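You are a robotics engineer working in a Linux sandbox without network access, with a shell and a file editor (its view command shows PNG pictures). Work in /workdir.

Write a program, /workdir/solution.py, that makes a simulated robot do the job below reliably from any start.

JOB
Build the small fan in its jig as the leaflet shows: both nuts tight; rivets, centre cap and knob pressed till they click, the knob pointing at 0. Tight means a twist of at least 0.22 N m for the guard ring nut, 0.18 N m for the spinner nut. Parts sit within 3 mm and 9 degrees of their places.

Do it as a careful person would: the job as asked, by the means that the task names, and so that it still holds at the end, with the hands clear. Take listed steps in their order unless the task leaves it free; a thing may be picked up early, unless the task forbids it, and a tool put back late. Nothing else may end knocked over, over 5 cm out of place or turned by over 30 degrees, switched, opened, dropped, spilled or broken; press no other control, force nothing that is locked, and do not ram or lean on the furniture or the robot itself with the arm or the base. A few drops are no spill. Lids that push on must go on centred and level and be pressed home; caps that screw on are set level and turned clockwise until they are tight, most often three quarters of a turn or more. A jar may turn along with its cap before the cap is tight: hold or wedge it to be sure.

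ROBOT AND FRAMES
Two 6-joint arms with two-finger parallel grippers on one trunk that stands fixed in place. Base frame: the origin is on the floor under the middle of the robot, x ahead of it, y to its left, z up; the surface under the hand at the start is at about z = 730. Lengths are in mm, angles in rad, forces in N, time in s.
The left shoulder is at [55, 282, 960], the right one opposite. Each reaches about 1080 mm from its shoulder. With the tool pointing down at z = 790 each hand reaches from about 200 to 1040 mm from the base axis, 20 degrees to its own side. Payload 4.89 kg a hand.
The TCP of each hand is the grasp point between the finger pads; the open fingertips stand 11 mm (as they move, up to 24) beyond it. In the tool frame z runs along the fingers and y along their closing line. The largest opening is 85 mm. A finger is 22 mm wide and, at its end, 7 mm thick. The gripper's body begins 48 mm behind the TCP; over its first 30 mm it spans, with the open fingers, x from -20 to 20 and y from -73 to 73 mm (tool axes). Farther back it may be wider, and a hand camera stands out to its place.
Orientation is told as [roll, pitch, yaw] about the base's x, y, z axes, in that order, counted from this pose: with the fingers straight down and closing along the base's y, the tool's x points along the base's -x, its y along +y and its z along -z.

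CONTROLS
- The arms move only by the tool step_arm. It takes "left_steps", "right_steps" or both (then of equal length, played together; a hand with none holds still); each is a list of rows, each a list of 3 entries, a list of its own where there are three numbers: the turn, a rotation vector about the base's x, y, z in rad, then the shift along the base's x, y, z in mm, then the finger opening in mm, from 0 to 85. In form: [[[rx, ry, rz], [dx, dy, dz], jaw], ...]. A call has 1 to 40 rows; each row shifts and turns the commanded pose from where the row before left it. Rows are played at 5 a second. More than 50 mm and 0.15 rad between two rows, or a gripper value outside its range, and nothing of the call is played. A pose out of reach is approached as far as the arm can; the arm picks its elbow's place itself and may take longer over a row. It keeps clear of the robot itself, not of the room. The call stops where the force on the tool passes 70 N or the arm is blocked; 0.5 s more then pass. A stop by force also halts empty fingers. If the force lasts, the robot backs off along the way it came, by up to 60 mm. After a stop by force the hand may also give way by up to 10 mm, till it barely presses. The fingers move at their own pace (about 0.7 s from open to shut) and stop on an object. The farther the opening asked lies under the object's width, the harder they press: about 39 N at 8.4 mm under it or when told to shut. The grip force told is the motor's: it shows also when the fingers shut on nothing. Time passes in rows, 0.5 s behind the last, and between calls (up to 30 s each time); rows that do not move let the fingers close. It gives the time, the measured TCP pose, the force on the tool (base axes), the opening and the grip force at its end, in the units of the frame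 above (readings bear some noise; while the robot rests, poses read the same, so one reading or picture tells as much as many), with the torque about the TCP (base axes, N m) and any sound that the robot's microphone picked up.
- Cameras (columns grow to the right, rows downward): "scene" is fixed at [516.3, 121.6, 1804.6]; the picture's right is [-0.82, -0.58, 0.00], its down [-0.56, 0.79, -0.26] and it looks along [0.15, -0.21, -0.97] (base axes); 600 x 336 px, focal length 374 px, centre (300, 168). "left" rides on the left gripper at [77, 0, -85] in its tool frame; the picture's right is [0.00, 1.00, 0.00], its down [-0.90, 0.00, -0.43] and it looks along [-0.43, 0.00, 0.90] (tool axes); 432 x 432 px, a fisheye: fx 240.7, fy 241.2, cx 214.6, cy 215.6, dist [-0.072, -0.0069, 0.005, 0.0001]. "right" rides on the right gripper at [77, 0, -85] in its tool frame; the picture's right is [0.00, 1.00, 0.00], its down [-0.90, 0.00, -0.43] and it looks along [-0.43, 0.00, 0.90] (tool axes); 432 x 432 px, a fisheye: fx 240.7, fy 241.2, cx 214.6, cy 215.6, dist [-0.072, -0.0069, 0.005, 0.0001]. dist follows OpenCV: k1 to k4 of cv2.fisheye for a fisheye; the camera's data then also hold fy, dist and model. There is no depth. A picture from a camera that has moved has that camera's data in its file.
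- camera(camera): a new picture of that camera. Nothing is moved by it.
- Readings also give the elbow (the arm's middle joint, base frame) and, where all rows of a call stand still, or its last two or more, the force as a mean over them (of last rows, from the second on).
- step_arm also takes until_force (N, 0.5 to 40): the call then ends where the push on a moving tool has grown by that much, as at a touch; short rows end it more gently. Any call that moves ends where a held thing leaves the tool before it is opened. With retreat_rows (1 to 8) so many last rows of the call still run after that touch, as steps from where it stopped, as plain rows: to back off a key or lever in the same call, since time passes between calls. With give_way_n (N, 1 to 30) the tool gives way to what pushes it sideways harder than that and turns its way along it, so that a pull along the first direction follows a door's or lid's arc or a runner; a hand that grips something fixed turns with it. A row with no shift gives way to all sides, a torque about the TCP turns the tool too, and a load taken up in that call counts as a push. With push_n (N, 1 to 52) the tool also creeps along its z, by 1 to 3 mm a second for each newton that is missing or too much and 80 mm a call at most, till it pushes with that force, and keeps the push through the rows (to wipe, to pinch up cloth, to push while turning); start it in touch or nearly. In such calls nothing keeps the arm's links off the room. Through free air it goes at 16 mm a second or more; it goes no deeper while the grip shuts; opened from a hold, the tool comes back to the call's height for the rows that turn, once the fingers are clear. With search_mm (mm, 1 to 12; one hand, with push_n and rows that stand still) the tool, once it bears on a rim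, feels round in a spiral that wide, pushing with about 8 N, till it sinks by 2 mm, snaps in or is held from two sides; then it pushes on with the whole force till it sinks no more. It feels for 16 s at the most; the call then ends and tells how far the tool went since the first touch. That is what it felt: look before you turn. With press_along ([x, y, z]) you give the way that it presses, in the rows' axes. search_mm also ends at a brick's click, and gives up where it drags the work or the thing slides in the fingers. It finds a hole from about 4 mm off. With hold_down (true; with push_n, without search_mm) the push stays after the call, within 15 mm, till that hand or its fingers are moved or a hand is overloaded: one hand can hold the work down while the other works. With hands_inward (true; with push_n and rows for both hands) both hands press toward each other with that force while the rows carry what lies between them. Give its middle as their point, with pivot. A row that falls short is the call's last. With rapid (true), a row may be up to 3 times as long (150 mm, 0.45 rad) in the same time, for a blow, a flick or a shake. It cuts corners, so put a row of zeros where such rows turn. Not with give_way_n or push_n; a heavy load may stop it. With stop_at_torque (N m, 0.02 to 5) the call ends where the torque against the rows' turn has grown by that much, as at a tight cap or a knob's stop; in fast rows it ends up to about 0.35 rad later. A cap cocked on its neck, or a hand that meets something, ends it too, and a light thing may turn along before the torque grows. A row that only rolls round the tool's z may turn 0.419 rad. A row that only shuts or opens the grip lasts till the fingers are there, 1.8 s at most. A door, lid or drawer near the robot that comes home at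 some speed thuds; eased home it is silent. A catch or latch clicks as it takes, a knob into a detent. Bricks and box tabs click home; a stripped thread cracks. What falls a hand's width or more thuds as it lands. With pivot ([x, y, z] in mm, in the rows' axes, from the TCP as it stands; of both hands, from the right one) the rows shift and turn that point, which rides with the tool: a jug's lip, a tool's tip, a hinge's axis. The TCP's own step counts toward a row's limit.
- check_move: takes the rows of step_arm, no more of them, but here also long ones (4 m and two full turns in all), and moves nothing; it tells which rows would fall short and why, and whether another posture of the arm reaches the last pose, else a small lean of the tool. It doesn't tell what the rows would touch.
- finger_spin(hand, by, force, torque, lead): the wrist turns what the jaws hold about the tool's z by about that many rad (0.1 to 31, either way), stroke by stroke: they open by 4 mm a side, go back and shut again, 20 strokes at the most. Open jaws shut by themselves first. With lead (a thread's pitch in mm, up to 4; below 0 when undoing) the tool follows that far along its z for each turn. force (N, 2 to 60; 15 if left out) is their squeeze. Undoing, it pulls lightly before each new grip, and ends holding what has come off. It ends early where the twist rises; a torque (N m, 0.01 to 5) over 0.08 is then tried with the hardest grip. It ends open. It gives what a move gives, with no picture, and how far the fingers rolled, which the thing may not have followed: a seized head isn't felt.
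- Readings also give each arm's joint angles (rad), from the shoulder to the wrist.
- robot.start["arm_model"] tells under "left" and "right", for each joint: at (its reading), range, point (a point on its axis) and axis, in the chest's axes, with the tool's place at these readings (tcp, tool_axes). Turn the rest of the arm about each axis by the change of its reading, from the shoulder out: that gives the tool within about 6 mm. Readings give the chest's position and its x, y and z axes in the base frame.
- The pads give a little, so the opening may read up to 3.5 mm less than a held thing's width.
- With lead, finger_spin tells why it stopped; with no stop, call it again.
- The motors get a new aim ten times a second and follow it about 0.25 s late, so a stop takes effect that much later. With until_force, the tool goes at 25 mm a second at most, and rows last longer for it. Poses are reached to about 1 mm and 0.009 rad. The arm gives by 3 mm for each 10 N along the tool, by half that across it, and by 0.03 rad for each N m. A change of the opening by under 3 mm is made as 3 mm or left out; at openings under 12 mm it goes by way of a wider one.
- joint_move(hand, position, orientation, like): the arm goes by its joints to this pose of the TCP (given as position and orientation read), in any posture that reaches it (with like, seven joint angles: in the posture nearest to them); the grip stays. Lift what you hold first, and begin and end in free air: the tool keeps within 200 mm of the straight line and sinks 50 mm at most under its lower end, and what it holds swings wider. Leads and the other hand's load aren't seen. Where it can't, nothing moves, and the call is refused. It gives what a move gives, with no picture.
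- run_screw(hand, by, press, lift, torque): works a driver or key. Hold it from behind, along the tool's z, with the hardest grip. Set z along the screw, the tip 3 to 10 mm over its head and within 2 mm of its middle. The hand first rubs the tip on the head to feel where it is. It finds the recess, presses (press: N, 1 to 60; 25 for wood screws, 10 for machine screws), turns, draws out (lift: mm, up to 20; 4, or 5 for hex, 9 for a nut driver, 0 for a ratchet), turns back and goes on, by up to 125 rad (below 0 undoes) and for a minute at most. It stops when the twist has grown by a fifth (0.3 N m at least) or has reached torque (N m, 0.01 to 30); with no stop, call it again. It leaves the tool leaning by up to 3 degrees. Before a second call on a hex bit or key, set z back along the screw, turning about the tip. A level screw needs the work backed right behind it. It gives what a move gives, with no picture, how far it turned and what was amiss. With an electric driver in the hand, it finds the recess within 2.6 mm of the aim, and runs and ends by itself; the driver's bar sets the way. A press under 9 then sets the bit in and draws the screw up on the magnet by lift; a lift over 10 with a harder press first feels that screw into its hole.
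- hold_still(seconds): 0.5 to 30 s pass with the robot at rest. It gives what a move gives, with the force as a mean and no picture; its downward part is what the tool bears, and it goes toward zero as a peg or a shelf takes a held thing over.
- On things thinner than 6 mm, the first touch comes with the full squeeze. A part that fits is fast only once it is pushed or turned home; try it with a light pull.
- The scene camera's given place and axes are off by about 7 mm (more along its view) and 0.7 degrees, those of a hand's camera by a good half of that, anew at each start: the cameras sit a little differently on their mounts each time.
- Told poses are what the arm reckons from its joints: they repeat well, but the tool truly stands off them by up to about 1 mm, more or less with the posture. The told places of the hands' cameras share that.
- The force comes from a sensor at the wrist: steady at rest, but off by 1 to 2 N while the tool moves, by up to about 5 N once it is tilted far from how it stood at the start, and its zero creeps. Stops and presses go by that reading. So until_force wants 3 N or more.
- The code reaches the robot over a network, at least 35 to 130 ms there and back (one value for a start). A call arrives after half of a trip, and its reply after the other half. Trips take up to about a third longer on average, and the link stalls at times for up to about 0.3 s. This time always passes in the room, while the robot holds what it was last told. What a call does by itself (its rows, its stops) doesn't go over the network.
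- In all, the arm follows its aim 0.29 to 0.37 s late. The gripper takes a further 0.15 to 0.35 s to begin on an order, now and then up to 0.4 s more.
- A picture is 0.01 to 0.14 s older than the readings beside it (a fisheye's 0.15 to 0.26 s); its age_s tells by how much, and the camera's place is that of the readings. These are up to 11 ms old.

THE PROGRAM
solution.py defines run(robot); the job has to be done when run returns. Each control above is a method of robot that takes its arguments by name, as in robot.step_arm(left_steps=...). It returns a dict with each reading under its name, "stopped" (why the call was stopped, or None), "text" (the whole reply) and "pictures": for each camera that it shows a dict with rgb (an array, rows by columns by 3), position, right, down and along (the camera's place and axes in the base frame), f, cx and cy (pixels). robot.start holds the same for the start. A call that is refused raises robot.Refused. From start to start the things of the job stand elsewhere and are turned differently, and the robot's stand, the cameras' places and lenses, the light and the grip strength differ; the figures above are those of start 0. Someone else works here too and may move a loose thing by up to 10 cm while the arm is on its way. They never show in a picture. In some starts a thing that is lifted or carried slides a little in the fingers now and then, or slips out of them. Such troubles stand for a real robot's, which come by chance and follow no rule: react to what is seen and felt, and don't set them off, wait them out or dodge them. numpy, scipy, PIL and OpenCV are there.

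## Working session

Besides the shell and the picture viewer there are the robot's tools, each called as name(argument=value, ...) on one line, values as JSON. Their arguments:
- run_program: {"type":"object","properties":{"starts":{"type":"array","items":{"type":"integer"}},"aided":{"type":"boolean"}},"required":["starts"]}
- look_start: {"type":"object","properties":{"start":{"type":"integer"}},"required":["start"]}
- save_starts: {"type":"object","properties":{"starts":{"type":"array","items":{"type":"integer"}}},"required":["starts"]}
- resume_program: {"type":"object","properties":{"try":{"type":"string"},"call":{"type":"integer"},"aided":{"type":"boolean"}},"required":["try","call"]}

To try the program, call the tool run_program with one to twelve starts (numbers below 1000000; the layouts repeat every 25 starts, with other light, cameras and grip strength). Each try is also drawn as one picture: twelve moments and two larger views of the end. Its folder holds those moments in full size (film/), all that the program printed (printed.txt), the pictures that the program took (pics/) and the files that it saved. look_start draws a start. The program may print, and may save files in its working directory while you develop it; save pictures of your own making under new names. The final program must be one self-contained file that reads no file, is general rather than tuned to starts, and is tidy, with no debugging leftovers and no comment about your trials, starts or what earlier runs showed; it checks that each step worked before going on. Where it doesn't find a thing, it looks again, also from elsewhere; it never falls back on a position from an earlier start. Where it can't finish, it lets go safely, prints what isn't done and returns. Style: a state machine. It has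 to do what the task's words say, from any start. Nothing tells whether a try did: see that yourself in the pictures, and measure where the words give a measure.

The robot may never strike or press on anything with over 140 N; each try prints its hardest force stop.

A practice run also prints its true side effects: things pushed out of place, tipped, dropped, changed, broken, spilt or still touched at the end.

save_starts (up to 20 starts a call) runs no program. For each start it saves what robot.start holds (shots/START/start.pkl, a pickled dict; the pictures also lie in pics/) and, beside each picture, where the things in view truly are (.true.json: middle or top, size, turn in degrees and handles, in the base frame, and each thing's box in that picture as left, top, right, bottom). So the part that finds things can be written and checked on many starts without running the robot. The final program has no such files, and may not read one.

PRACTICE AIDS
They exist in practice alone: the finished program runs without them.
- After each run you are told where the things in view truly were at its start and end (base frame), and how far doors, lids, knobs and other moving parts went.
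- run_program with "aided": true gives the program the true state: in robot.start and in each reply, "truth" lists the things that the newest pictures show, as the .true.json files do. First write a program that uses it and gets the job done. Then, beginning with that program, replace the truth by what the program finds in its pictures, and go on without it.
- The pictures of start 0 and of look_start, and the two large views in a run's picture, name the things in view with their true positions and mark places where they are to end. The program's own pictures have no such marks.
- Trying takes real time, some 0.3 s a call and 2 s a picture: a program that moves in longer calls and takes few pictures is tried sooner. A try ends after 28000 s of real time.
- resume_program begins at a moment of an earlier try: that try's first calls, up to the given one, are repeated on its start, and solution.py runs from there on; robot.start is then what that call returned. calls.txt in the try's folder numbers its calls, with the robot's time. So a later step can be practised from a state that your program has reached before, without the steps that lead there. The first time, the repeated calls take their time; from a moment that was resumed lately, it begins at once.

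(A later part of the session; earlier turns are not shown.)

```bash
cd /workdir && wc -l src/* && cat src/a_base.py src/b_arm.py
```

```text
    95 src/a_base.py
   177 src/b_arm.py
   287 src/c_vision.py
    98 src/d_jig.py
   596 src/e_parts.py
   249 src/f_find.py
   255 src/g_cell.py
   245 src/h_plan.py
   580 src/i_job.py
  2582 total
"""Build the small fan in its jig.

Lengths are in mm, angles in rad.  Poses are 4 x 4 matrices.  The jig frame has its origin on the
motor's axis at the height of the table top, with x pointing from the dial to the motor.
"""
from collections import Counter, namedtuple
from copy import copy
from functools import lru_cache
from itertools import product

import cv2
import numpy as np
from scipy.ndimage import map_coordinates, maximum_filter
from scipy.spatial.transform import Rotation

UP = np.array([0.0, 0.0, 1.0])
DOWN_AXES = np.diag([-1.0, 1.0, -1.0])


class Setback(Exception):
    """A step did not work this time; it may be tried again."""


# ---------------------------------------------------------------- poses

def turn(vector):
    return Rotation.from_rotvec(vector).as_matrix()


def pose(position=(0, 0, 0), axes=None, yaw=0.0):
    T = np.eye(4)
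    T[:3, :3] = turn([0, 0, yaw]) if axes is None else axes
    T[:3, 3] = position
    return T


def tool_pose(position, yaw=0.0, lean=0.0, roll=0.0):
    """Fingers down, then leaning forward (away from the hand's camera), then turned by yaw."""
    return pose(position, Rotation.from_euler("xyz", [roll, -lean, yaw]).as_matrix() @ DOWN_AXES)


def inverse(T):
    return pose(-T[:3, :3].T @ T[:3, 3], T[:3, :3].T)


def apply(T, points):
    return np.asarray(points, float) @ T[:3, :3].T + T[:3, 3]


def shifted(T, by):
    return pose(T[:3, 3] + by, T[:3, :3])


def raised(T, height):
    return shifted(T, UP * height)


def nudged(T, step):
    """T moved in its own frame by three lengths and three turns."""
    return T @ pose(step[:3], turn(step[3:]))


def difference(A, B):
    """The shift and the turn, in base axes, that lead from A to B."""
    return B[:3, 3] - A[:3, 3], Rotation.from_matrix(B[:3, :3] @ A[:3, :3].T).as_rotvec()


def distance(A, B):
    return float(np.linalg.norm(A[:3, 3] - B[:3, 3]))


def yaw_of(T):
    return float(np.arctan2(T[1, 0] - T[0, 1], T[0, 0] + T[1, 1]))


def tilt_of(T):
    return float(np.arccos(np.clip(T[2, 2], -1, 1)))


def level(T, height):
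    """T set level at that height."""
    return pose([*T[:2, 3], height], yaw=yaw_of(T))


def wrap(angle, period=2 * np.pi):
    return (angle + period / 2) % period - period / 2


def unit(v):
    return v / (np.linalg.norm(v, axis=-1, keepdims=True) + 1e-12)


def heading(angle):
    return np.stack([np.cos(angle), np.sin(angle), 0 * np.asarray(angle, float)], -1)


# ---------------------------------------------------------------- the arms

CAMERA_PLACE, CAMERA_AXIS = np.array([77.0, 0.0, -85.0]), np.array([-0.43, 0.0, 0.903])
OPEN = 85.0


def fingertip(opening):
    """How far the fingertips stand beyond the TCP; they advance as the linkage closes."""
    swing = (opening / 2 - 4.9) / 57.1
    return 11.0 + 0.93 * (57.1 * np.sqrt(1 - swing ** 2) - 43.0)


@lru_cache(maxsize=None)
def hull(opening):
    """Points on the outside of the gripper and its camera, in the tool frame."""
    tip, half = fingertip(opening), opening / 2
    finger = [(11, half + out, tip - back) for out, back in (
        (0, 0), (3.5, 0), (7, 0), (0, 7), (9, 7), (0, 14), (11, 12), (13, 18), (17, 24), (21, 30))]
    sections = [*finger, (14, half + 24, tip - 36), (20, half + 31, -48), (20, 68, -72),
                *((20, y, -48) for y in np.arange(0, half + 20, 14))]
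    points = [(x * a, y * b, z) for x, y, z in sections for a in (-1, -0.5, 0, 0.5, 1) for b in (-1, 1)]
    around = heading(np.arange(24) * np.pi / 12)
    body = [around * radius + UP * z for radius, z in ((34, -72), (52, -79), (52, -110), (52, -140), (52, -170))]
    box = np.array([(a, b, c) for a in (-20, 0, 20) for b in (-18, 0, 18) for c in (-20, 14)])
    return np.vstack([points, *body, CAMERA_PLACE + box])


# What is left of the arm's length, of the room before the trunk and of the wrist's range (below zero: nothing);
# the last joint's angle; where the wrist's joints and the forearm's end are.
Posture = namedtuple("Posture", "stretch room supple roll wrist")


class Reach:
    """Closed-form reach of one arm in its usual posture, from the robot's arm model."""

    def __init__(self, model, chest):
        points, axes = np.array(model["point"]) + chest, np.array(model["axis"])
        tcp, side = np.array(model["tcp"]) + chest, axes[1]

        def span(a, b):
            return np.linalg.norm(np.cross(b - a, side))

        self.base = points[0]
        self.length = span(points[1], points[3]) + span(points[3], points[4])
        self.neck = abs((points[6] - points[5]) @ axes[5])
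        self.hand = abs((tcp - points[5]) @ axes[6])
        self.offset = (points[6] - points[0]) @ side
        self.roll_limit = model["range"][6][1] - 0.12

    def solve(self, T):
        x, z = T[:3, 0], T[:3, 2]
        centre = T[:3, 3] - self.hand * z
        flat = (centre - self.base)[:2]
        bearing = np.arctan2(flat[1], flat[0]) - np.arcsin(np.clip(self.offset / np.hypot(*flat), -1, 1))
        ahead = heading(bearing)
        across = np.array([-z[2] * ahead[0], -z[2] * ahead[1], z @ ahead])
        axis = unit(across)
        wrist = centre - self.neck * axis
        out, high = (wrist - self.base) @ ahead, wrist[2] - self.base[2]
        roll = np.arctan2(-axis @ T[:3, 1], -axis @ x)
        supple = min(self.roll_limit - abs(roll), np.linalg.norm(across) - 0.45)
        joints = np.array([centre, wrist, wrist - self.offset * heading(bearing + np.pi / 2)])
        return Posture(self.length - np.hypot(out, high), out - 215.0, 200.0 * supple, roll, joints)


class Hand:
    """One arm with its gripper and camera."""

    def __init__(self, robot, name, start):
        self.robot, self.name = robot, name
        self.side = 1 if name == "left" else -1
        self.reach = Reach(start["arm_model"][name], np.array(start["chest position"]))
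        self.mount = np.zeros(6)
        self.jaw, self.clicked = OPEN, False
        self.read(start)
        self.aim = self.at

    def read(self, reply):
        roll, pitch, yaw = reply[self.name + "_orientation"]
        self.at = tool_pose(reply[self.name + "_position"], yaw, -pitch, roll)
        self.force = np.array(reply[self.name + "_wrist_force"])
        self.width = reply[self.name + "_grip_width"]
        self.stopped, self.text = reply["stopped"] or "", reply["text"]
        self.listen(reply)

    def listen(self, reply):
        self.clicked |= any(line.startswith("heard") and ("snap" in line or "click" in line)
                            for line in reply["text"].split("\n"))

    def play(self, path, rest=0, **options):
        """Play the poses as rows, then `rest` still rows.  True if nothing stopped the hand."""
        path = list(path)
        path += [path[-1] if path else self.aim] * rest
        for first in range(0, len(path), 40):
            rows = []
            for T in path[first:first + 40]:
                shift, rotation = difference(self.aim, T)
                shift, rotation = shift.round(1), rotation.round(3)
                rows.append([rotation.tolist(), shift.tolist(), round(float(self.jaw), 1)])
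                self.aim = pose(self.aim[:3, 3] + shift, turn(rotation) @ self.aim[:3, :3])
            self.read(self.robot.step_arm(**{self.name + "_steps": rows}, **options))
            if self.stopped or "out of reach" in self.text:
                self.aim = self.at
                return False
        return True

    def line(self, goal, stride=30.0, start=None):
        start = self.aim if start is None else start
        shift, rotation = difference(start, goal)
        count = int(max(1, np.ceil(np.linalg.norm(shift) / stride), np.ceil(np.linalg.norm(rotation) / 0.12)))
        return [pose(start[:3, 3] + shift * k / count, turn(rotation * k / count) @ start[:3, :3])
                for k in range(1, count + 1)]

    def glide(self, path, rest=2):
        """Follow the poses through free air.  At rest the aim is drawn toward where the hand truly is."""
        if not self.play(path, rest):
            raise Setback(f"the {self.name} hand was held up: {self.stopped or 'out of reach'}")
        if rest >= 2:
            shift, rotation = difference(self.aim, self.at)
            self.aim = pose(self.aim[:3, 3] + shift * (1.0 if np.linalg.norm(shift) > 1.5 else 0.3),
                            turn(rotation * (1.0 if np.linalg.norm(rotation) > 0.018 else 0.3)) @ self.aim[:3, :3])

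    def move(self, goal, stride=30.0, rest=2):
        self.glide(self.line(goal, stride), rest)

    def settle(self, goal, tolerance):
        """Move to the goal, and take out what the joints' dead band leaves by short hops."""
        self.move(goal, 10.0)
        for _ in range(4):
            shift, rotation = difference(self.at, goal)
            if np.linalg.norm(shift[:2]) < tolerance and np.linalg.norm(rotation) < 0.025 * tolerance:
                return
            hop = pose(goal[:3, 3] + UP * 2.5, turn([0, 0, 0.02]) @ goal[:3, :3])
            self.glide([hop, hop, goal])

    def touch(self, way, force, stride=2.0):
        """Shift by the vector till the hand meets something.  True if it did."""
        start = self.aim
        if self.play(self.line(shifted(start, way), stride), until_force=force):
            return False
        if "as was asked" not in self.stopped:
            raise Setback(f"the {self.name} hand was held up: {self.stopped or 'out of reach'}")
        self.aim = shifted(start, unit(way) * (difference(start, self.at)[0] @ unit(way)))
        return True

    def press(self, force, **options):
        """Push straight down with the force, then ease off.  Returns the pose under the push."""
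        self.play([], rest=7, push_n=force, press_along=[0, 0, -1], **options)
        pressed = self.at
        if not self.stopped:
            self.play([], rest=5, push_n=2.0, press_along=[0, 0, -1])
        self.aim = self.at
        return pressed

    def twist(self, angle, stride, pitch=0.0, **options):
        """Turn about the tool's axis, following a thread of that pitch.  True if nothing stopped the hand."""
        turns = np.linspace(0, angle, int(abs(angle) / stride) + 2)[1:]
        return self.play([raised(self.aim @ pose(yaw=a), -a * pitch / (2 * np.pi)) for a in turns],
                         rapid=stride > 0.15, **options)

    def room_to_turn(self, sense):
        """How far the last joint can still turn the tool clockwise (sense 1) or back (sense -1)."""
        return max(0.0, self.reach.roll_limit + sense * self.reach.solve(self.aim).roll)

    def spin(self, **options):
        self.read(self.robot.finger_spin(hand=self.name, **options))
        self.aim, self.jaw = self.at, self.width

    def grip(self, opening):
        self.jaw = float(np.clip(opening, 0.0, OPEN))
        self.play([], rest=1)

    def picture(self):
        reply = self.robot.camera(camera=self.name)
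        self.listen(reply)
        return View(reply["pictures"][self.name], self)
```

```bash
cd /workdir && cat src/i_job.py
```

```text
# ---------------------------------------------------------------- the job

Thread = namedtuple("Thread", "pitch length torque")
CLICK = "click"
# How far a part that is let go in its seat may be off: sideways, upward, tilted and turned.
Leeway = namedtuple("Leeway", "aside up tilt turn")
# entry: how far above its seat the part may first meet something.  rest: how far above it the part stands,
# at most, once it has gone in and before it is fastened.
Step = namedtuple("Step", "part entry rest fastening leeway")
STEPS = [Step(BASKET, 48.0, 2.5, None, Leeway(3.0, 2.0, 0.025, 0.016)),
         Step(RING_NUT, 45.0, 15.0, Thread(2.0, 12.6, 0.34), None),
         Step(HUB, 27.0, 2.5, None, Leeway(3.0, 3.5, 0.1, 0.12)),
         *[Step(BLADE, 17.5, 3.0, None, Leeway(4.5, 5.0, 0.2, 0.12))] * 3,
         Step(SPINNER, 10.0, 9.5, Thread(1.0, 6.7, 0.29), None),
         Step(GRILLE, 14.0, 3.5, None, Leeway(3.0, 2.0, 0.025, 0.03)),
         *[Step(RIVET, 16.0, 4.0, CLICK, None)] * 4,
         Step(CAP, 13.0, 3.0, CLICK, Leeway(3.0, 5.0, 0.1, np.pi)),
         Step(KNOB, 14.0, 3.0, CLICK, Leeway(3.0, 5.0, 0.1, 0.09))]
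# Each part's seat: the part that it is centred on (else the motor), and its height.
SEATS = {BASKET: (None, 84.0), RING_NUT: (None, 87.0), HUB: (None, 105.0), SPINNER: (HUB, 123.0),
         GRILLE: (BASKET, 127.5), CAP: (GRILLE, 160.0)}
BLADE_SEAT, KNOB_SEAT = np.array([14.7, 0.0, 3.0]), np.array([*DIAL[:2], 46.0])
# A lying rivet's pose in the jig frame as it goes from the right hand to the left.
HANDOVER = pose([-100.0, -180.0, 185.0], turn([-np.pi / 4, 0, 0])) @ pose(yaw=np.pi / 2)
SLIDE = 5.5          # how far a small part may slide down in the fingers unseen
MOST_SETBACKS = 14
TO_SEAT, TO_BOARD, TO_HOLE, TO_LEFT_HAND = "seat", "board", "hole", "left hand"


class Assembly:
    """The state machine.  Each state is a method that returns the next state; a setback leads to `recover`."""

    def __init__(self, robot):
        self.robot, self.cell = robot, Cell(robot)
        self.motor = None                # the jig frame, moved to the motor's axis: the fan has play in its jig
        self.setbacks, self.sweep = 0.0, []      # how much has gone wrong in this step; places still to look at
        self.fallen, self.ruled_out = set(), []  # kinds of parts that have fallen; places that only looked like them
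        self.stirred = False             # whether the rotor may have been disturbed while it is not yet clamped
        self.found = None                # the loose part that is being dealt with
        self.plan = self.errand = self.goal = self.way_out = None
        self.held, self.misfits = None, 0    # its pose in the tool frame, and its failures to go in from this grip

    def run(self, state=None):
        state = state or self.survey
        while state:
            try:
                state = state()
            except (Setback, self.robot.Refused) as trouble:
                print(f"{self.step.part.name if self.step else 'end'}: {trouble}")
                self.setbacks += 1
                state = self.recover if self.setbacks < MOST_SETBACKS + 4 else self.report

    # ---- what is where

    @property
    def step(self):
        return STEPS[len(self.cell.built)] if len(self.cell.built) < len(STEPS) else None

    def wanted(self):
        return Counter(step.part for step in STEPS[len(self.cell.built):])

    def pose_of(self, part):
        return next(found.pose for found in self.cell.built if found.part is part)

    def seats(self):
        """The poses in which the present step's part may end."""
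        part = self.step.part
        if part is BLADE:
            return self.vacant([P @ pose(BLADE_SEAT) for P in HUB.turns(self.pose_of(HUB))])
        if part is RIVET:
            return RIVET.turns(self.holes()[0])
        if part is KNOB:
            return [self.cell.in_jig(KNOB_SEAT)]
        base, height = SEATS[part]
        return part.turns(level(self.pose_of(base) if base else self.motor, self.motor[2, 3] + height))

    def vacant(self, seats):
        taken = [found.pose for found in self.cell.built + self.cell.loose
                 if found.part is self.step.part and found is not self.found]
        return [P for P in seats if all(distance(P, other) > 9 for other in taken)]

    def holes(self):
        """The seats that still lack a rivet, the farthest from the left arm first."""
        return sorted(self.vacant(self.cell.holes()), key=lambda P: -distance(P, pose(self.cell.left.reach.base)))

    def follow_fan(self, views):
        """Move the fan, with all that is built on it and the goal, to where the views show its outer guard."""
        cell = self.cell
        guards = [found for found in cell.built if isinstance(found.part, Guard)]
        if guards and self.step.part not in (GRILLE, KNOB):
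            part, before = guards[-1].part, guards[-1].pose
            P, share = fit_turning(views, part, part.border, before, (2, 2, 0.3, 0.002, 0.002, 0.01), 0.055, search=4)
            if share > 0.3:
                shift = level(P, before[2, 3]) @ inverse(before)
                cell.built = [found._replace(pose=shift @ found.pose) for found in cell.built]
                self.motor, self.goal = pose(apply(shift, self.motor[:3, 3]), cell.jig[:3, :3]), shift @ self.goal

    def view_fan(self):
        """Two views of the part that was put in last."""
        part = self.step.part
        target = apply(self.goal, part.middle) if part is KNOB else self.motor[:3, 3] + UP * POST_TOP
        views = self.cell.look_twice(self.plan.hand, target, max(part.viewing, 170.0), 0.0)
        self.follow_fan(views)
        return views

    def above_seat(self, T):
        """How far the held part is above its goal when the tool is at T."""
        return (T @ self.held)[2, 3] - self.goal[2, 3]

    # ---- handling

    def holding(self):
        width, least = self.plan.grasp.width, self.plan.grasp.width - self.plan.grasp.slack
        return least - min(3.6, 0.6 * least) < self.plan.hand.width < width + 3.5

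    def check_grip(self):
        if not self.holding():
            raise Setback(f"the fingers are {self.plan.hand.width:.1f} mm apart, not on the part")

    def lift(self, ways=(3, 7, 12, 18, 26), rest=2):
        hand = self.plan.hand
        hand.glide([self.cell.within_reach(hand, raised(hand.aim, way)) for way in ways], rest)

    def back_out(self):
        """Bring the hand out from under the basket, if it is there."""
        if self.way_out is not None:
            self.plan.hand.move(shifted(self.plan.hand.aim, difference(self.plan.hand.aim, self.way_out)[0]), 8.0)
            self.way_out = None

    def let_go(self, P):
        """Open the fingers and lift them clear; the part is then loose at that pose."""
        hand = self.plan.hand
        part = self.found.part
        self.held, self.found = None, Found(part, P, SURE, part is not RIVET and tilt_of(P) > 0.25)
        self.cell.loose.append(self.found)
        hand.grip(max(hand.width, self.plan.grasp.width + LETTING_GO))
        self.lift()

    def bring(self, height):
        """Carry the held part to that height above its goal, and see how it sits in the fingers."""
        cell, part, hand = self.cell, self.found.part, self.cell.take(self.plan.hand)
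        cell.travel(hand, cell.within_reach(hand, raised(self.goal @ inverse(self.held), height)),
                    apply(self.held, part.body()))
        self.check_grip()
        view = hand.picture()
        self.held = in_hand(view, part, self.edges(), self.held)
        return view

    def edges(self):
        """The part's shape as the camera of the gripping hand sees it."""
        return self.found.part.shape if self.plan.grasp.builds else self.found.part.any_side

    def look_over(self, target):
        view = self.cell.look(self.cell.hand_for(target), target, 280.0)
        self.cell.take_stock(view, self.wanted())
        return view

    def search_from(self, point):
        """Set out to look over the table, beginning at that point."""
        places = [apply(self.cell.jig, [*place, 20.0]) for place in SWEEP]
        first = np.array([*point[:2], places[0][2]])
        self.sweep, self.ruled_out = sorted([first, *places], key=lambda place: np.linalg.norm(place - first)), []

    def known(self):
        return [found for found in self.cell.loose if found.part is self.step.part]

    # ---- states: finding and taking a part

    def survey(self):
        """Find the jig and see what lies around it."""
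        cell = self.cell
        cell.survey()
        for number, place in enumerate(SWEEP[:8]):
            if number < 4 or self.wanted() - Counter(found.part for found in cell.loose):
                self.look_over(apply(cell.jig, [*place, 20.0]))
        cell.unseen, self.motor = 0.0, cell.jig
        return self.find

    def find(self):
        """Choose a loose part of the step's kind, or one that is in the basket's way."""
        cell, part = self.cell, self.step.part
        if self.setbacks >= MOST_SETBACKS:
            return self.finish
        if not self.known() and not self.sweep:
            self.search_from(centre_of(self.found) if self.found else cell.jig[:3, 3])
        if self.sweep and len(self.known()) < self.wanted()[part]:
            return self.search
        in_the_way = [found for found in cell.loose if part is BASKET and self.setbacks < 3 and found.trust > 0.6
                      and not isinstance(found.part, (Guard, Blade)) and by_guard(cell, centre_of(found), 56.0)]
        self.found = max(in_the_way or self.known(), key=lambda found: (
            found.trust * (1 + 2 * found.tumbled) + cell.is_raised(found) - 0.25 * tilt_of(found.pose)))
        return self.examine

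    def search(self):
        """Look at the next place for a part that is missing; any unexplained patch of its colour may be it."""
        cell, part, target = self.cell, self.step.part, self.sweep.pop(0)
        view = self.look_over(target)
        if isinstance(part, Guard) and not self.known():
            found = locate_guard([view], part, target + UP * 60)
            cell.loose += [found] * (found.trust > 0.25 and found.pose[2, 3] > cell.jig[2, 3] - 60)
        elif part is not RIVET and len(self.known()) < self.wanted()[part]:
            places = [place for place in strays(cell, view, part)
                      if all(np.linalg.norm((place - other)[:2]) > 25 for other in self.ruled_out)]
            cell.loose += [Found(part, pose(place - part.heart()), GUESS - 0.01 * k, True)
                           for k, place in enumerate(places[:2])]
        if not self.sweep and not self.known():
            self.setbacks += 2
            raise Setback("it is not in sight")
        return self.find

    def examine(self):
        """Measure the chosen part's pose from two sides, and from a third where it may have tumbled."""
        cell, part, centre = self.cell, self.found.part, centre_of(self.found)
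        hand = cell.hand_for(centre)
        views = cell.look_twice(hand, centre, part.viewing)
        cell.take_stock(views[-1], self.wanted())
        cell.loose = [other for other in cell.loose if other is not self.found]
        if cell.is_raised(self.found) and part is not RIVET and not self.found.tumbled:
            found = fit_near(views, part, self.found.pose, (4, 4, 4, 0.08, 0.08, 0.1), 8)
        else:
            found = locate(views, part, part.guesses(cell, centre), 10)
            found = locate(views, part, part.guesses(cell, centre_of(found)), 4) if found.trust > 0.1 else found
        cell.loose = [other for other in cell.loose if not coincide(other, self.found)]
        doubtful = self.found.tumbled or part in self.fallen or self.setbacks >= 2
        if doubtful and isinstance(part, Guard):
            spot = centre_of(locate_guard(views, part, centre))
            if np.linalg.norm(spot - centre) > 40 and spot[2] > cell.jig[2, 3]:
                views = cell.look_twice(hand, spot, part.viewing)
            found = max(found, locate_guard(views, part, spot), key=lambda found: found.trust)
        elif doubtful and part is not RIVET:
            spot = blob(cell, views, part, centre)
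            views += cell.look_aslant(hand, spot, part.viewing)
            found = reconsider(cell, views, found, blob(cell, views, part, spot))
        if found.trust <= LEAST_TRUST or any(other.part is part and coincide(found, other) for other in cell.built):
            self.setbacks += 0.2 if self.found.tumbled else 0.34
            self.ruled_out.append(centre)
            return self.find
        cell.loose = [other for other in cell.loose if not coincide(found, other) and not is_guess(other)]
        cell.loose.append(found)
        self.found, self.sweep, cell.unseen = found, [], 0.0
        return self.choose_grasp

    def choose_grasp(self):
        """Plan the move to the seat; where no grasp serves both ends, to a halt on the way."""
        cell, step, found = self.cell, self.step, self.found
        cell.daring = min(3.0, 0.4 * int(self.setbacks))
        if self.stirred and not cell.is_raised(found):
            return self.check_rotor
        if found.tumbled and not isinstance(found.part, Guard):
            errand, plan = TO_BOARD, plan_righting(cell, found)
        elif found.part is not step.part:
            errand, plan = TO_BOARD, plan_aside(cell, found)
        else:
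            lying = step.part is RIVET and tilt_of(found.pose) > 0.5
            goals, headroom = ([cell.jig @ HANDOVER], 0.0) if lying else (self.seats(), step.entry)
            errand, plan = TO_LEFT_HAND if lying else TO_SEAT, plan_move(cell, found, goals, headroom, True)
            if not plan and step.part is RIVET and cell.is_raised(found):
                self.goal = level(found.pose, goals[0][2, 3])
                return self.press_home
            if not plan and step.part is RIVET and not lying:
                errand, plan = TO_HOLE, plan_move(cell, found, RIVET.turns(self.holes()[-1]), headroom, True)
            if not plan:
                errand, plan = TO_BOARD, plan_halt(cell, found, goals, headroom) or plan_righting(cell, found)
        if not plan:
            cell.loose = [other for other in cell.loose if other is not found] + [found._replace(trust=0.1)]
            raise Setback("no grasp fits")
        self.errand, self.plan, self.goal = errand, plan, plan.goal
        self.setbacks += 0.25 * (errand != TO_SEAT)
        return self.pick

    def close_in(self):
        """Bring the hand close to the part, and look once more: returns the part's pose."""
        cell, part, plan = self.cell, self.found.part, self.plan
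        hand, P = cell.take(plan.hand), plan.pick @ inverse(plan.grasp.tool)
        hand.grip(plan.opening)
        if plan.way is None:
            cell.travel(hand, backed(plan.pick, APPROACH), rest=3)
        else:
            self.way_out = shifted(plan.pick, plan.way)
            cell.travel(hand, self.way_out)
< truncated lines 283-287 >
...nd.picture()], pose(apply(P, part.middle))
        give = (3, 3, 1, 0.05, 0.05, 0.05) if self.found.tumbled else (3, 3, 0.2, 0.005, 0.005, 0.03)
        seen, share = best_fit(*(fit(views, self.edges(), P, give, (3, 2, 1.5), search, middle) for search in (0, 6)))
        if share < 0.3:
            raise Setback("it is no longer where it was")
        hand.settle(on_way(plan, seen @ plan.grasp.tool, 14.0), 0.7)
        return seen

    def pick(self):
        """Grip the part and lift it."""
        cell, part, plan, hand = self.cell, self.found.part, self.plan, self.plan.hand
        seen = self.close_in()
        pick = seen @ plan.grasp.tool
        if hand.touch(pick[:3, 3] - hand.aim[:3, 3], 5.0, 2.0) and distance(hand.at, pick) > 2.5:
            cell.blocked.append(pick)
            raise Setback("the fingers met something on the way down")
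        shift = (hand.at[:3, 3] - pick[:3, 3]) @ pick[:3, :3] * [1, 0, 1]
        hand.grip(0)
        cell.blocked += [pick] * (not self.holding())
        self.check_grip()
        self.held, self.misfits = inverse(plan.grasp.tool @ pose(shift)), 0
        cell.loose = [other for other in cell.loose if other is not self.found]
        seated = self.step.fastening is CLICK and cell.is_raised(self.found) and not self.found.tumbled
        if seated and hand.touch(UP * 5.0, 4.0, 1.0):
            self.goal = level(seen, self.seats()[0][2, 3])      # it withstands a light pull: it is home
            if part is KNOB:
                hand.twist(wrap(yaw_of(seen) - yaw_of(cell.jig)), 0.05, stop_at_torque=0.15)
            self.let_go(self.goal)
            return self.accept
        self.back_out()
        if self.step.part in (BLADE, SPINNER) and cell.is_raised(self.found) and self.found.tumbled:
            self.stirred = True
            hand.touch(way_from_rotor(cell, hand, part, seen), 6.0, 3.0)
        self.lift((2, 5, 9, 14, 19, 25, 32), rest=1)
        self.check_grip()
        return self.onward()

    def onward(self):
        """The state that goes on with the held part."""
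        return {TO_BOARD: self.lay_down, TO_LEFT_HAND: self.hand_over}.get(self.errand, self.carry)

    def hand_over(self):
        """The left hand takes the rivet by its head, from the right hand that holds it by its shank."""
        cell, giver, taker = self.cell, self.cell.right, self.cell.left
        self.bring(0.0)
        grasp = RIVET.grasps(pose())[0]
        pick = giver.at @ self.held @ pose(yaw=np.pi) @ grasp.tool
        taker.jaw = opening = grasp.width + 14.0
        cell.travel(taker, pick @ pose(-UP * 90))
        taker.move(pick @ pose(-UP * 30), 20.0)
        taker.settle(pick @ pose(-UP * 14), 0.7)
        if taker.touch(pick[:3, 3] - taker.aim[:3, 3], 5.0, 2.0) and distance(taker.at, pick) > 2.5:
            taker.move(pick @ pose(-UP * 90), 20.0)
            raise Setback("the left hand's fingers met something")
        taker.grip(0)
        if abs(taker.width - grasp.width) > 3.5:
            taker.grip(opening)
            taker.move(pick @ pose(-UP * 90), 20.0)
            raise Setback("the left hand did not get hold of it")
        giver.grip(self.plan.grasp.width + 14.0)
        self.plan, self.held = self.plan._replace(hand=taker, grasp=grasp, opening=opening), inverse(grasp.tool)
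        taker.move(pick @ pose(-UP * 60), 10.0)
        return self.choose_hole

    def choose_hole(self):
        """The next hole if the hand reaches it; else any that it reaches, as a halt for the other hand."""
        cell, plan = self.cell, self.plan
        for self.errand, holes in ((TO_SEAT, self.holes()[:1]), (TO_HOLE, self.holes()[1:])):
            _, goal = plan_put(cell, plan.hand, plan.grasp, [P for hole in holes for P in RIVET.turns(hole)],
                               self.step.entry, cell.rings())
            if goal is not None:
                self.goal = goal
                return self.carry
        return self.put_back

    # ---- states: building it in

    def carry(self):
        """Bring the part over its seat, and see where the seat is now."""
        part = self.step.part
        view = self.bring(self.step.entry + 5.0)
        self.follow_fan([view.past(apply(view.tool @ self.held, part.body()))])
        if part is BLADE:
            for P in [view.tool @ self.held] + [found.pose for found in self.cell.built if found.part is BLADE]:
                view = view.past(apply(P, BLADE.root()))
            self.follow_seat(view, HUB.shape, self.pose_of(HUB), (1.5, 1.5, 0.3, 0.012, 0.012, 0.04), 0)
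        if part is KNOB:
            view = view.past(apply(view.tool @ self.held, KNOB.body()))
            self.follow_seat(view, dial_shape, self.goal @ pose(DIAL - KNOB_SEAT), (3, 3, 0.2, 1e-3, 1e-3, 1e-3), 6)
        return self.insert

    def follow_seat(self, view, shape, before, give, search):
        P, share = fit([view], shape, before, give, search=search)
        if share > 0.3:
            self.goal = P @ inverse(before) @ self.goal

    def insert(self):
        """Lower the part into its seat, feeling for the way in if it bears on a rim."""
        step, hand = self.step, self.plan.hand
        hand.clicked, self.misfits = False, self.misfits + 1
        hand.settle(raised(self.goal @ inverse(self.held), step.entry), 0.4 if step.part is BLADE else 0.7)
        hand.touch(-UP * (step.entry + 2.5), 4.0, 1.5)
        on_post = POST_TOP - RIVET_SEAT + 1.8 if step.part is RIVET else -np.inf
        if self.above_seat(hand.at) > max(step.rest, on_post) or step.part is CAP:
            hand.press(6.0 if step.part is BLADE else 8.0, search_mm=2.0 if step.part is BLADE else 3.5)
        if self.above_seat(hand.at) < on_post:
            self.draw_to_post()
        self.check_grip()
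        if self.above_seat(hand.at) > step.rest + SLIDE * (not isinstance(step.part, (Guard, Rivet))):
            raise Setback(f"it stands {self.above_seat(hand.at):.1f} mm above its seat")
        if isinstance(step.fastening, Thread):
            return self.screw
        if step.part is RIVET:
            self.goal = level(hand.at @ self.held, self.goal[2, 3])
        self.let_go(raised(self.goal, 2.5 * (step.fastening is CLICK)))
        if step.part is not RIVET:
            return self.inspect
        return self.accept if hand.clicked else self.choose_grasp if self.errand == TO_HOLE else self.press_home

    def draw_to_post(self):
        """A rivet that is through the tabs may bear on the post under them: draw it, and the fan, over the bore."""
        hand = self.plan.hand
        for _ in range(3):
            ways = (apply(self.cell.jig, POSTS) - (hand.at @ self.held)[:3, 3]) * [1, 1, 0]
            way = min(ways, key=np.linalg.norm)
            if np.linalg.norm(way) < (2.0 if self.above_seat(hand.at) < self.step.rest - 0.5 else 0.8):
                break
            hand.touch(way, 9.0, 1.0)
            hand.touch(-UP * 6.0, 4.0, 1.0)
        if self.above_seat(hand.at) > self.step.rest - 0.5:
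            hand.press(14.0, search_mm=2.5)

    def screw(self):
        """Run the nut down its thread stroke by stroke, slowly at the last, then tighten it.

        The strokes are made about the jig's axis, which draws the fan to the middle of the posts.
        """
        hand, thread, width = self.plan.hand, self.step.fastening, self.plan.grasp.width
        slid = self.above_seat(hand.at) - thread.length
        hand.move(raised(hand.aim, -1.0))
        for stroke in range(16):
            near = self.above_seat(hand.at) < thread.pitch + 0.7
            if not hand.twist(hand.room_to_turn(1), 0.1 if near else 0.35, thread.pitch, stop_at_torque=0.12):
                break
            if self.above_seat(hand.at) < -2.0:
                break
            hand.grip(width + 10.0)
            lower = UP * slid * (stroke == 0 and slid > -3.0)
            hand.move(shifted(hand.aim, (self.cell.jig - hand.aim)[:3, 3] * [1, 1, 0] - lower), rest=0)
            hand.twist(-hand.room_to_turn(-1), 0.4)
            hand.grip(width - 3.0)
        for _ in range(3):
            hand.spin(by=4.0, force=20.0, torque=thread.torque, lead=thread.pitch)
            if hand.stopped:
                break
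        gap = self.above_seat(hand.at)
        if "torque asked for" not in hand.stopped or gap > 3.0:
            print(f"{self.step.part.name}: it is not tight, {gap:.1f} mm above its seat")
            return self.unscrew
        self.let_go(self.goal)
        self.view_fan()
        return self.accept

    def unscrew(self):
        """Turn a nut that did not run true back off its thread, to set it on anew."""
        hand, thread = self.plan.hand, self.step.fastening
        self.setbacks += 1
        while self.above_seat(hand.at) < self.step.rest - 1.0:
            before = hand.at
            hand.spin(by=-20.0, force=30.0, lead=-thread.pitch)
            if distance(before, hand.at) < thread.pitch:
                break
        hand.grip(0)
        return self.recover

    def inspect(self):
        """See from two sides that the part sits in its seat."""
        views = self.view_fan()
        P = self.sitting(views, self.step, self.goal)
        if P is None:
            raise Setback("it does not sit true in its seat")
        self.goal = level(P, self.goal[2, 3])
        return self.press_home if self.step.fastening is CLICK and not self.plan.hand.clicked else self.accept

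    def sitting(self, views, step, seat):
        """The pose in which the views show the step's part in that seat, or None."""
        _, P, trust, _ = fit_near(views, step.part, step.part.seated(seat), (3, 3, 2, 0.04, 0.05, 0.15), 5)
        shift, turned, leeway = P[:3, 3] - seat[:3, 3], abs(wrap(yaw_of(P) - yaw_of(seat))), step.leeway
        true = (trust >= 0.25 and np.linalg.norm(shift[:2]) <= leeway.aside and shift[2] <= leeway.up
                and tilt_of(P) <= leeway.tilt and turned <= leeway.turn + 0.005 * self.setbacks)
        return P if true else None

    def check_rotor(self):
        """See that the hub and the blades still sit where they were put; those that do not are loose again."""
        cell, views = self.cell, self.view_fan()
        self.stirred = False
        astray = [found for step, found in zip(STEPS[2:], cell.built[2:])
                  if self.sitting(views, step, found.pose) is None]
        if not astray or astray[0].part is HUB and len(astray) < len(cell.built) - 2:
            return self.choose_grasp
        cell.built = [found for found in cell.built if all(found is not other for other in astray)]
        cell.loose += [found._replace(trust=0.5, tumbled=True) for found in astray]
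        self.fallen |= {found.part for found in astray}
        self.search_from(self.motor[:3, 3])
        raise Setback("it has come out of its seat")

    def press_home(self):
        """Press on the part's top with the shut fingertips till it clicks."""
        cell = self.cell
        hand, T = plan_press(cell, self.goal[:3, 3] + UP * self.step.part.height, cell.rings(without=self.found))
        self.plan, hand.clicked, hand.jaw = self.plan._replace(hand=cell.take(hand)), False, 0.0
        cell.travel(hand, raised(T, 10.0), rest=5)
        hand.touch(-UP * 13.0, 4.0, 1.5)
        for force in (30.0, 51.0, 52.0):
            if not hand.clicked:
                hand.press(force)
        self.lift((4, 12, 22))
        if not hand.clicked:
            raise Setback("it did not click")
        if self.step.part is RIVET:
            self.view_fan()
        return self.accept

    def accept(self):
        """The step is done."""
        cell = self.cell
        cell.loose = [other for other in cell.loose if other is not self.found]
        cell.built.append(Found(self.step.part, self.goal, SURE))
        self.found, self.setbacks, self.sweep, cell.blocked, self.stirred = None, 0.0, [], [], False
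        return self.find if self.step else self.finish

    # ---- states: setting down, recovering and ending

    def lay_down(self):
        """Set the held part down at its goal on the board."""
        hand = self.plan.hand
        self.misfits += 1
        self.bring(18.0)
        hand.settle(raised(self.goal @ inverse(self.held), 14.0), 0.7)
        hand.touch(-UP * (17.5 - self.plan.grasp.short), 4.0, 1.5)
        self.let_go(self.found.part.settled(self.goal))
        return self.find

    def put_back(self):
        """Choose a place for the held part, to let go of it and take it anew."""
        cell, plan, part = self.cell, self.plan, self.found.part
        grasp = plan.grasp._replace(tool=inverse(self.held))
        held = Found(part, plan.hand.at @ self.held, SURE)
        floors = free_places(cell, held)[:30]
        for goals in ([part.turns(self.found.pose)] * (part in (BLADE, RIVET) and not self.found.tumbled)
                      + [resting(held, floor) for floor in floors]
                      + [laid(part, floor, held.pose[2, :3]) for floor in floors]):
            _, goal = plan_put(cell, plan.hand, grasp, goals, APPROACH, cell.rings())
            if goal is not None:
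                self.errand, self.goal = TO_BOARD, goal
                return self.lay_down
        raise Setback("there is no place to put it down")

    def recover(self):
        """Get the hand clear, then try again from where things stand, or give up."""
        if self.motor is None:
            return self.survey if self.setbacks < 3 else self.finish
        if self.step and self.plan:
            hand = self.plan.hand
            hand.play([], rest=4)
            if self.held is not None and not self.holding():
                self.found, self.held = Found(self.found.part, hand.at @ self.held, 0.5), None
                self.fallen.add(self.found.part)
                self.search_from(centre_of(self.found))
                if isinstance(self.found.part, Guard):
                    self.cell.unseen = 250.0
                    self.cell.loose.append(self.found._replace(pose=raised(self.found.pose, -40.0), tumbled=True))
                elif distance(self.found.pose, self.goal) < self.step.entry + 12:
                    self.cell.loose.append(self.found._replace(pose=self.goal))
            if self.held is None:
                hand.grip(max(hand.width, self.plan.opening) if hand.width > 1 else 0)
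            self.back_out()
            hand.play([self.cell.within_reach(hand, raised(hand.aim, way)) for way in (3, 7, 12, 18, 26)], rest=2)
        if self.held is not None:
            return self.onward() if self.misfits < 2 and self.setbacks < MOST_SETBACKS else self.put_back
        return self.find if self.step else self.finish

    def finish(self):
        for hand in (self.cell.right, self.cell.left):
            self.cell.park(hand)
        return self.report

    def report(self):
        missing = [step.part.name for step in STEPS[len(self.cell.built):]]
        print("Not done: " + ", ".join(missing) if missing else "The fan is built.")


def run(robot):
    Assembly(robot).run()
```

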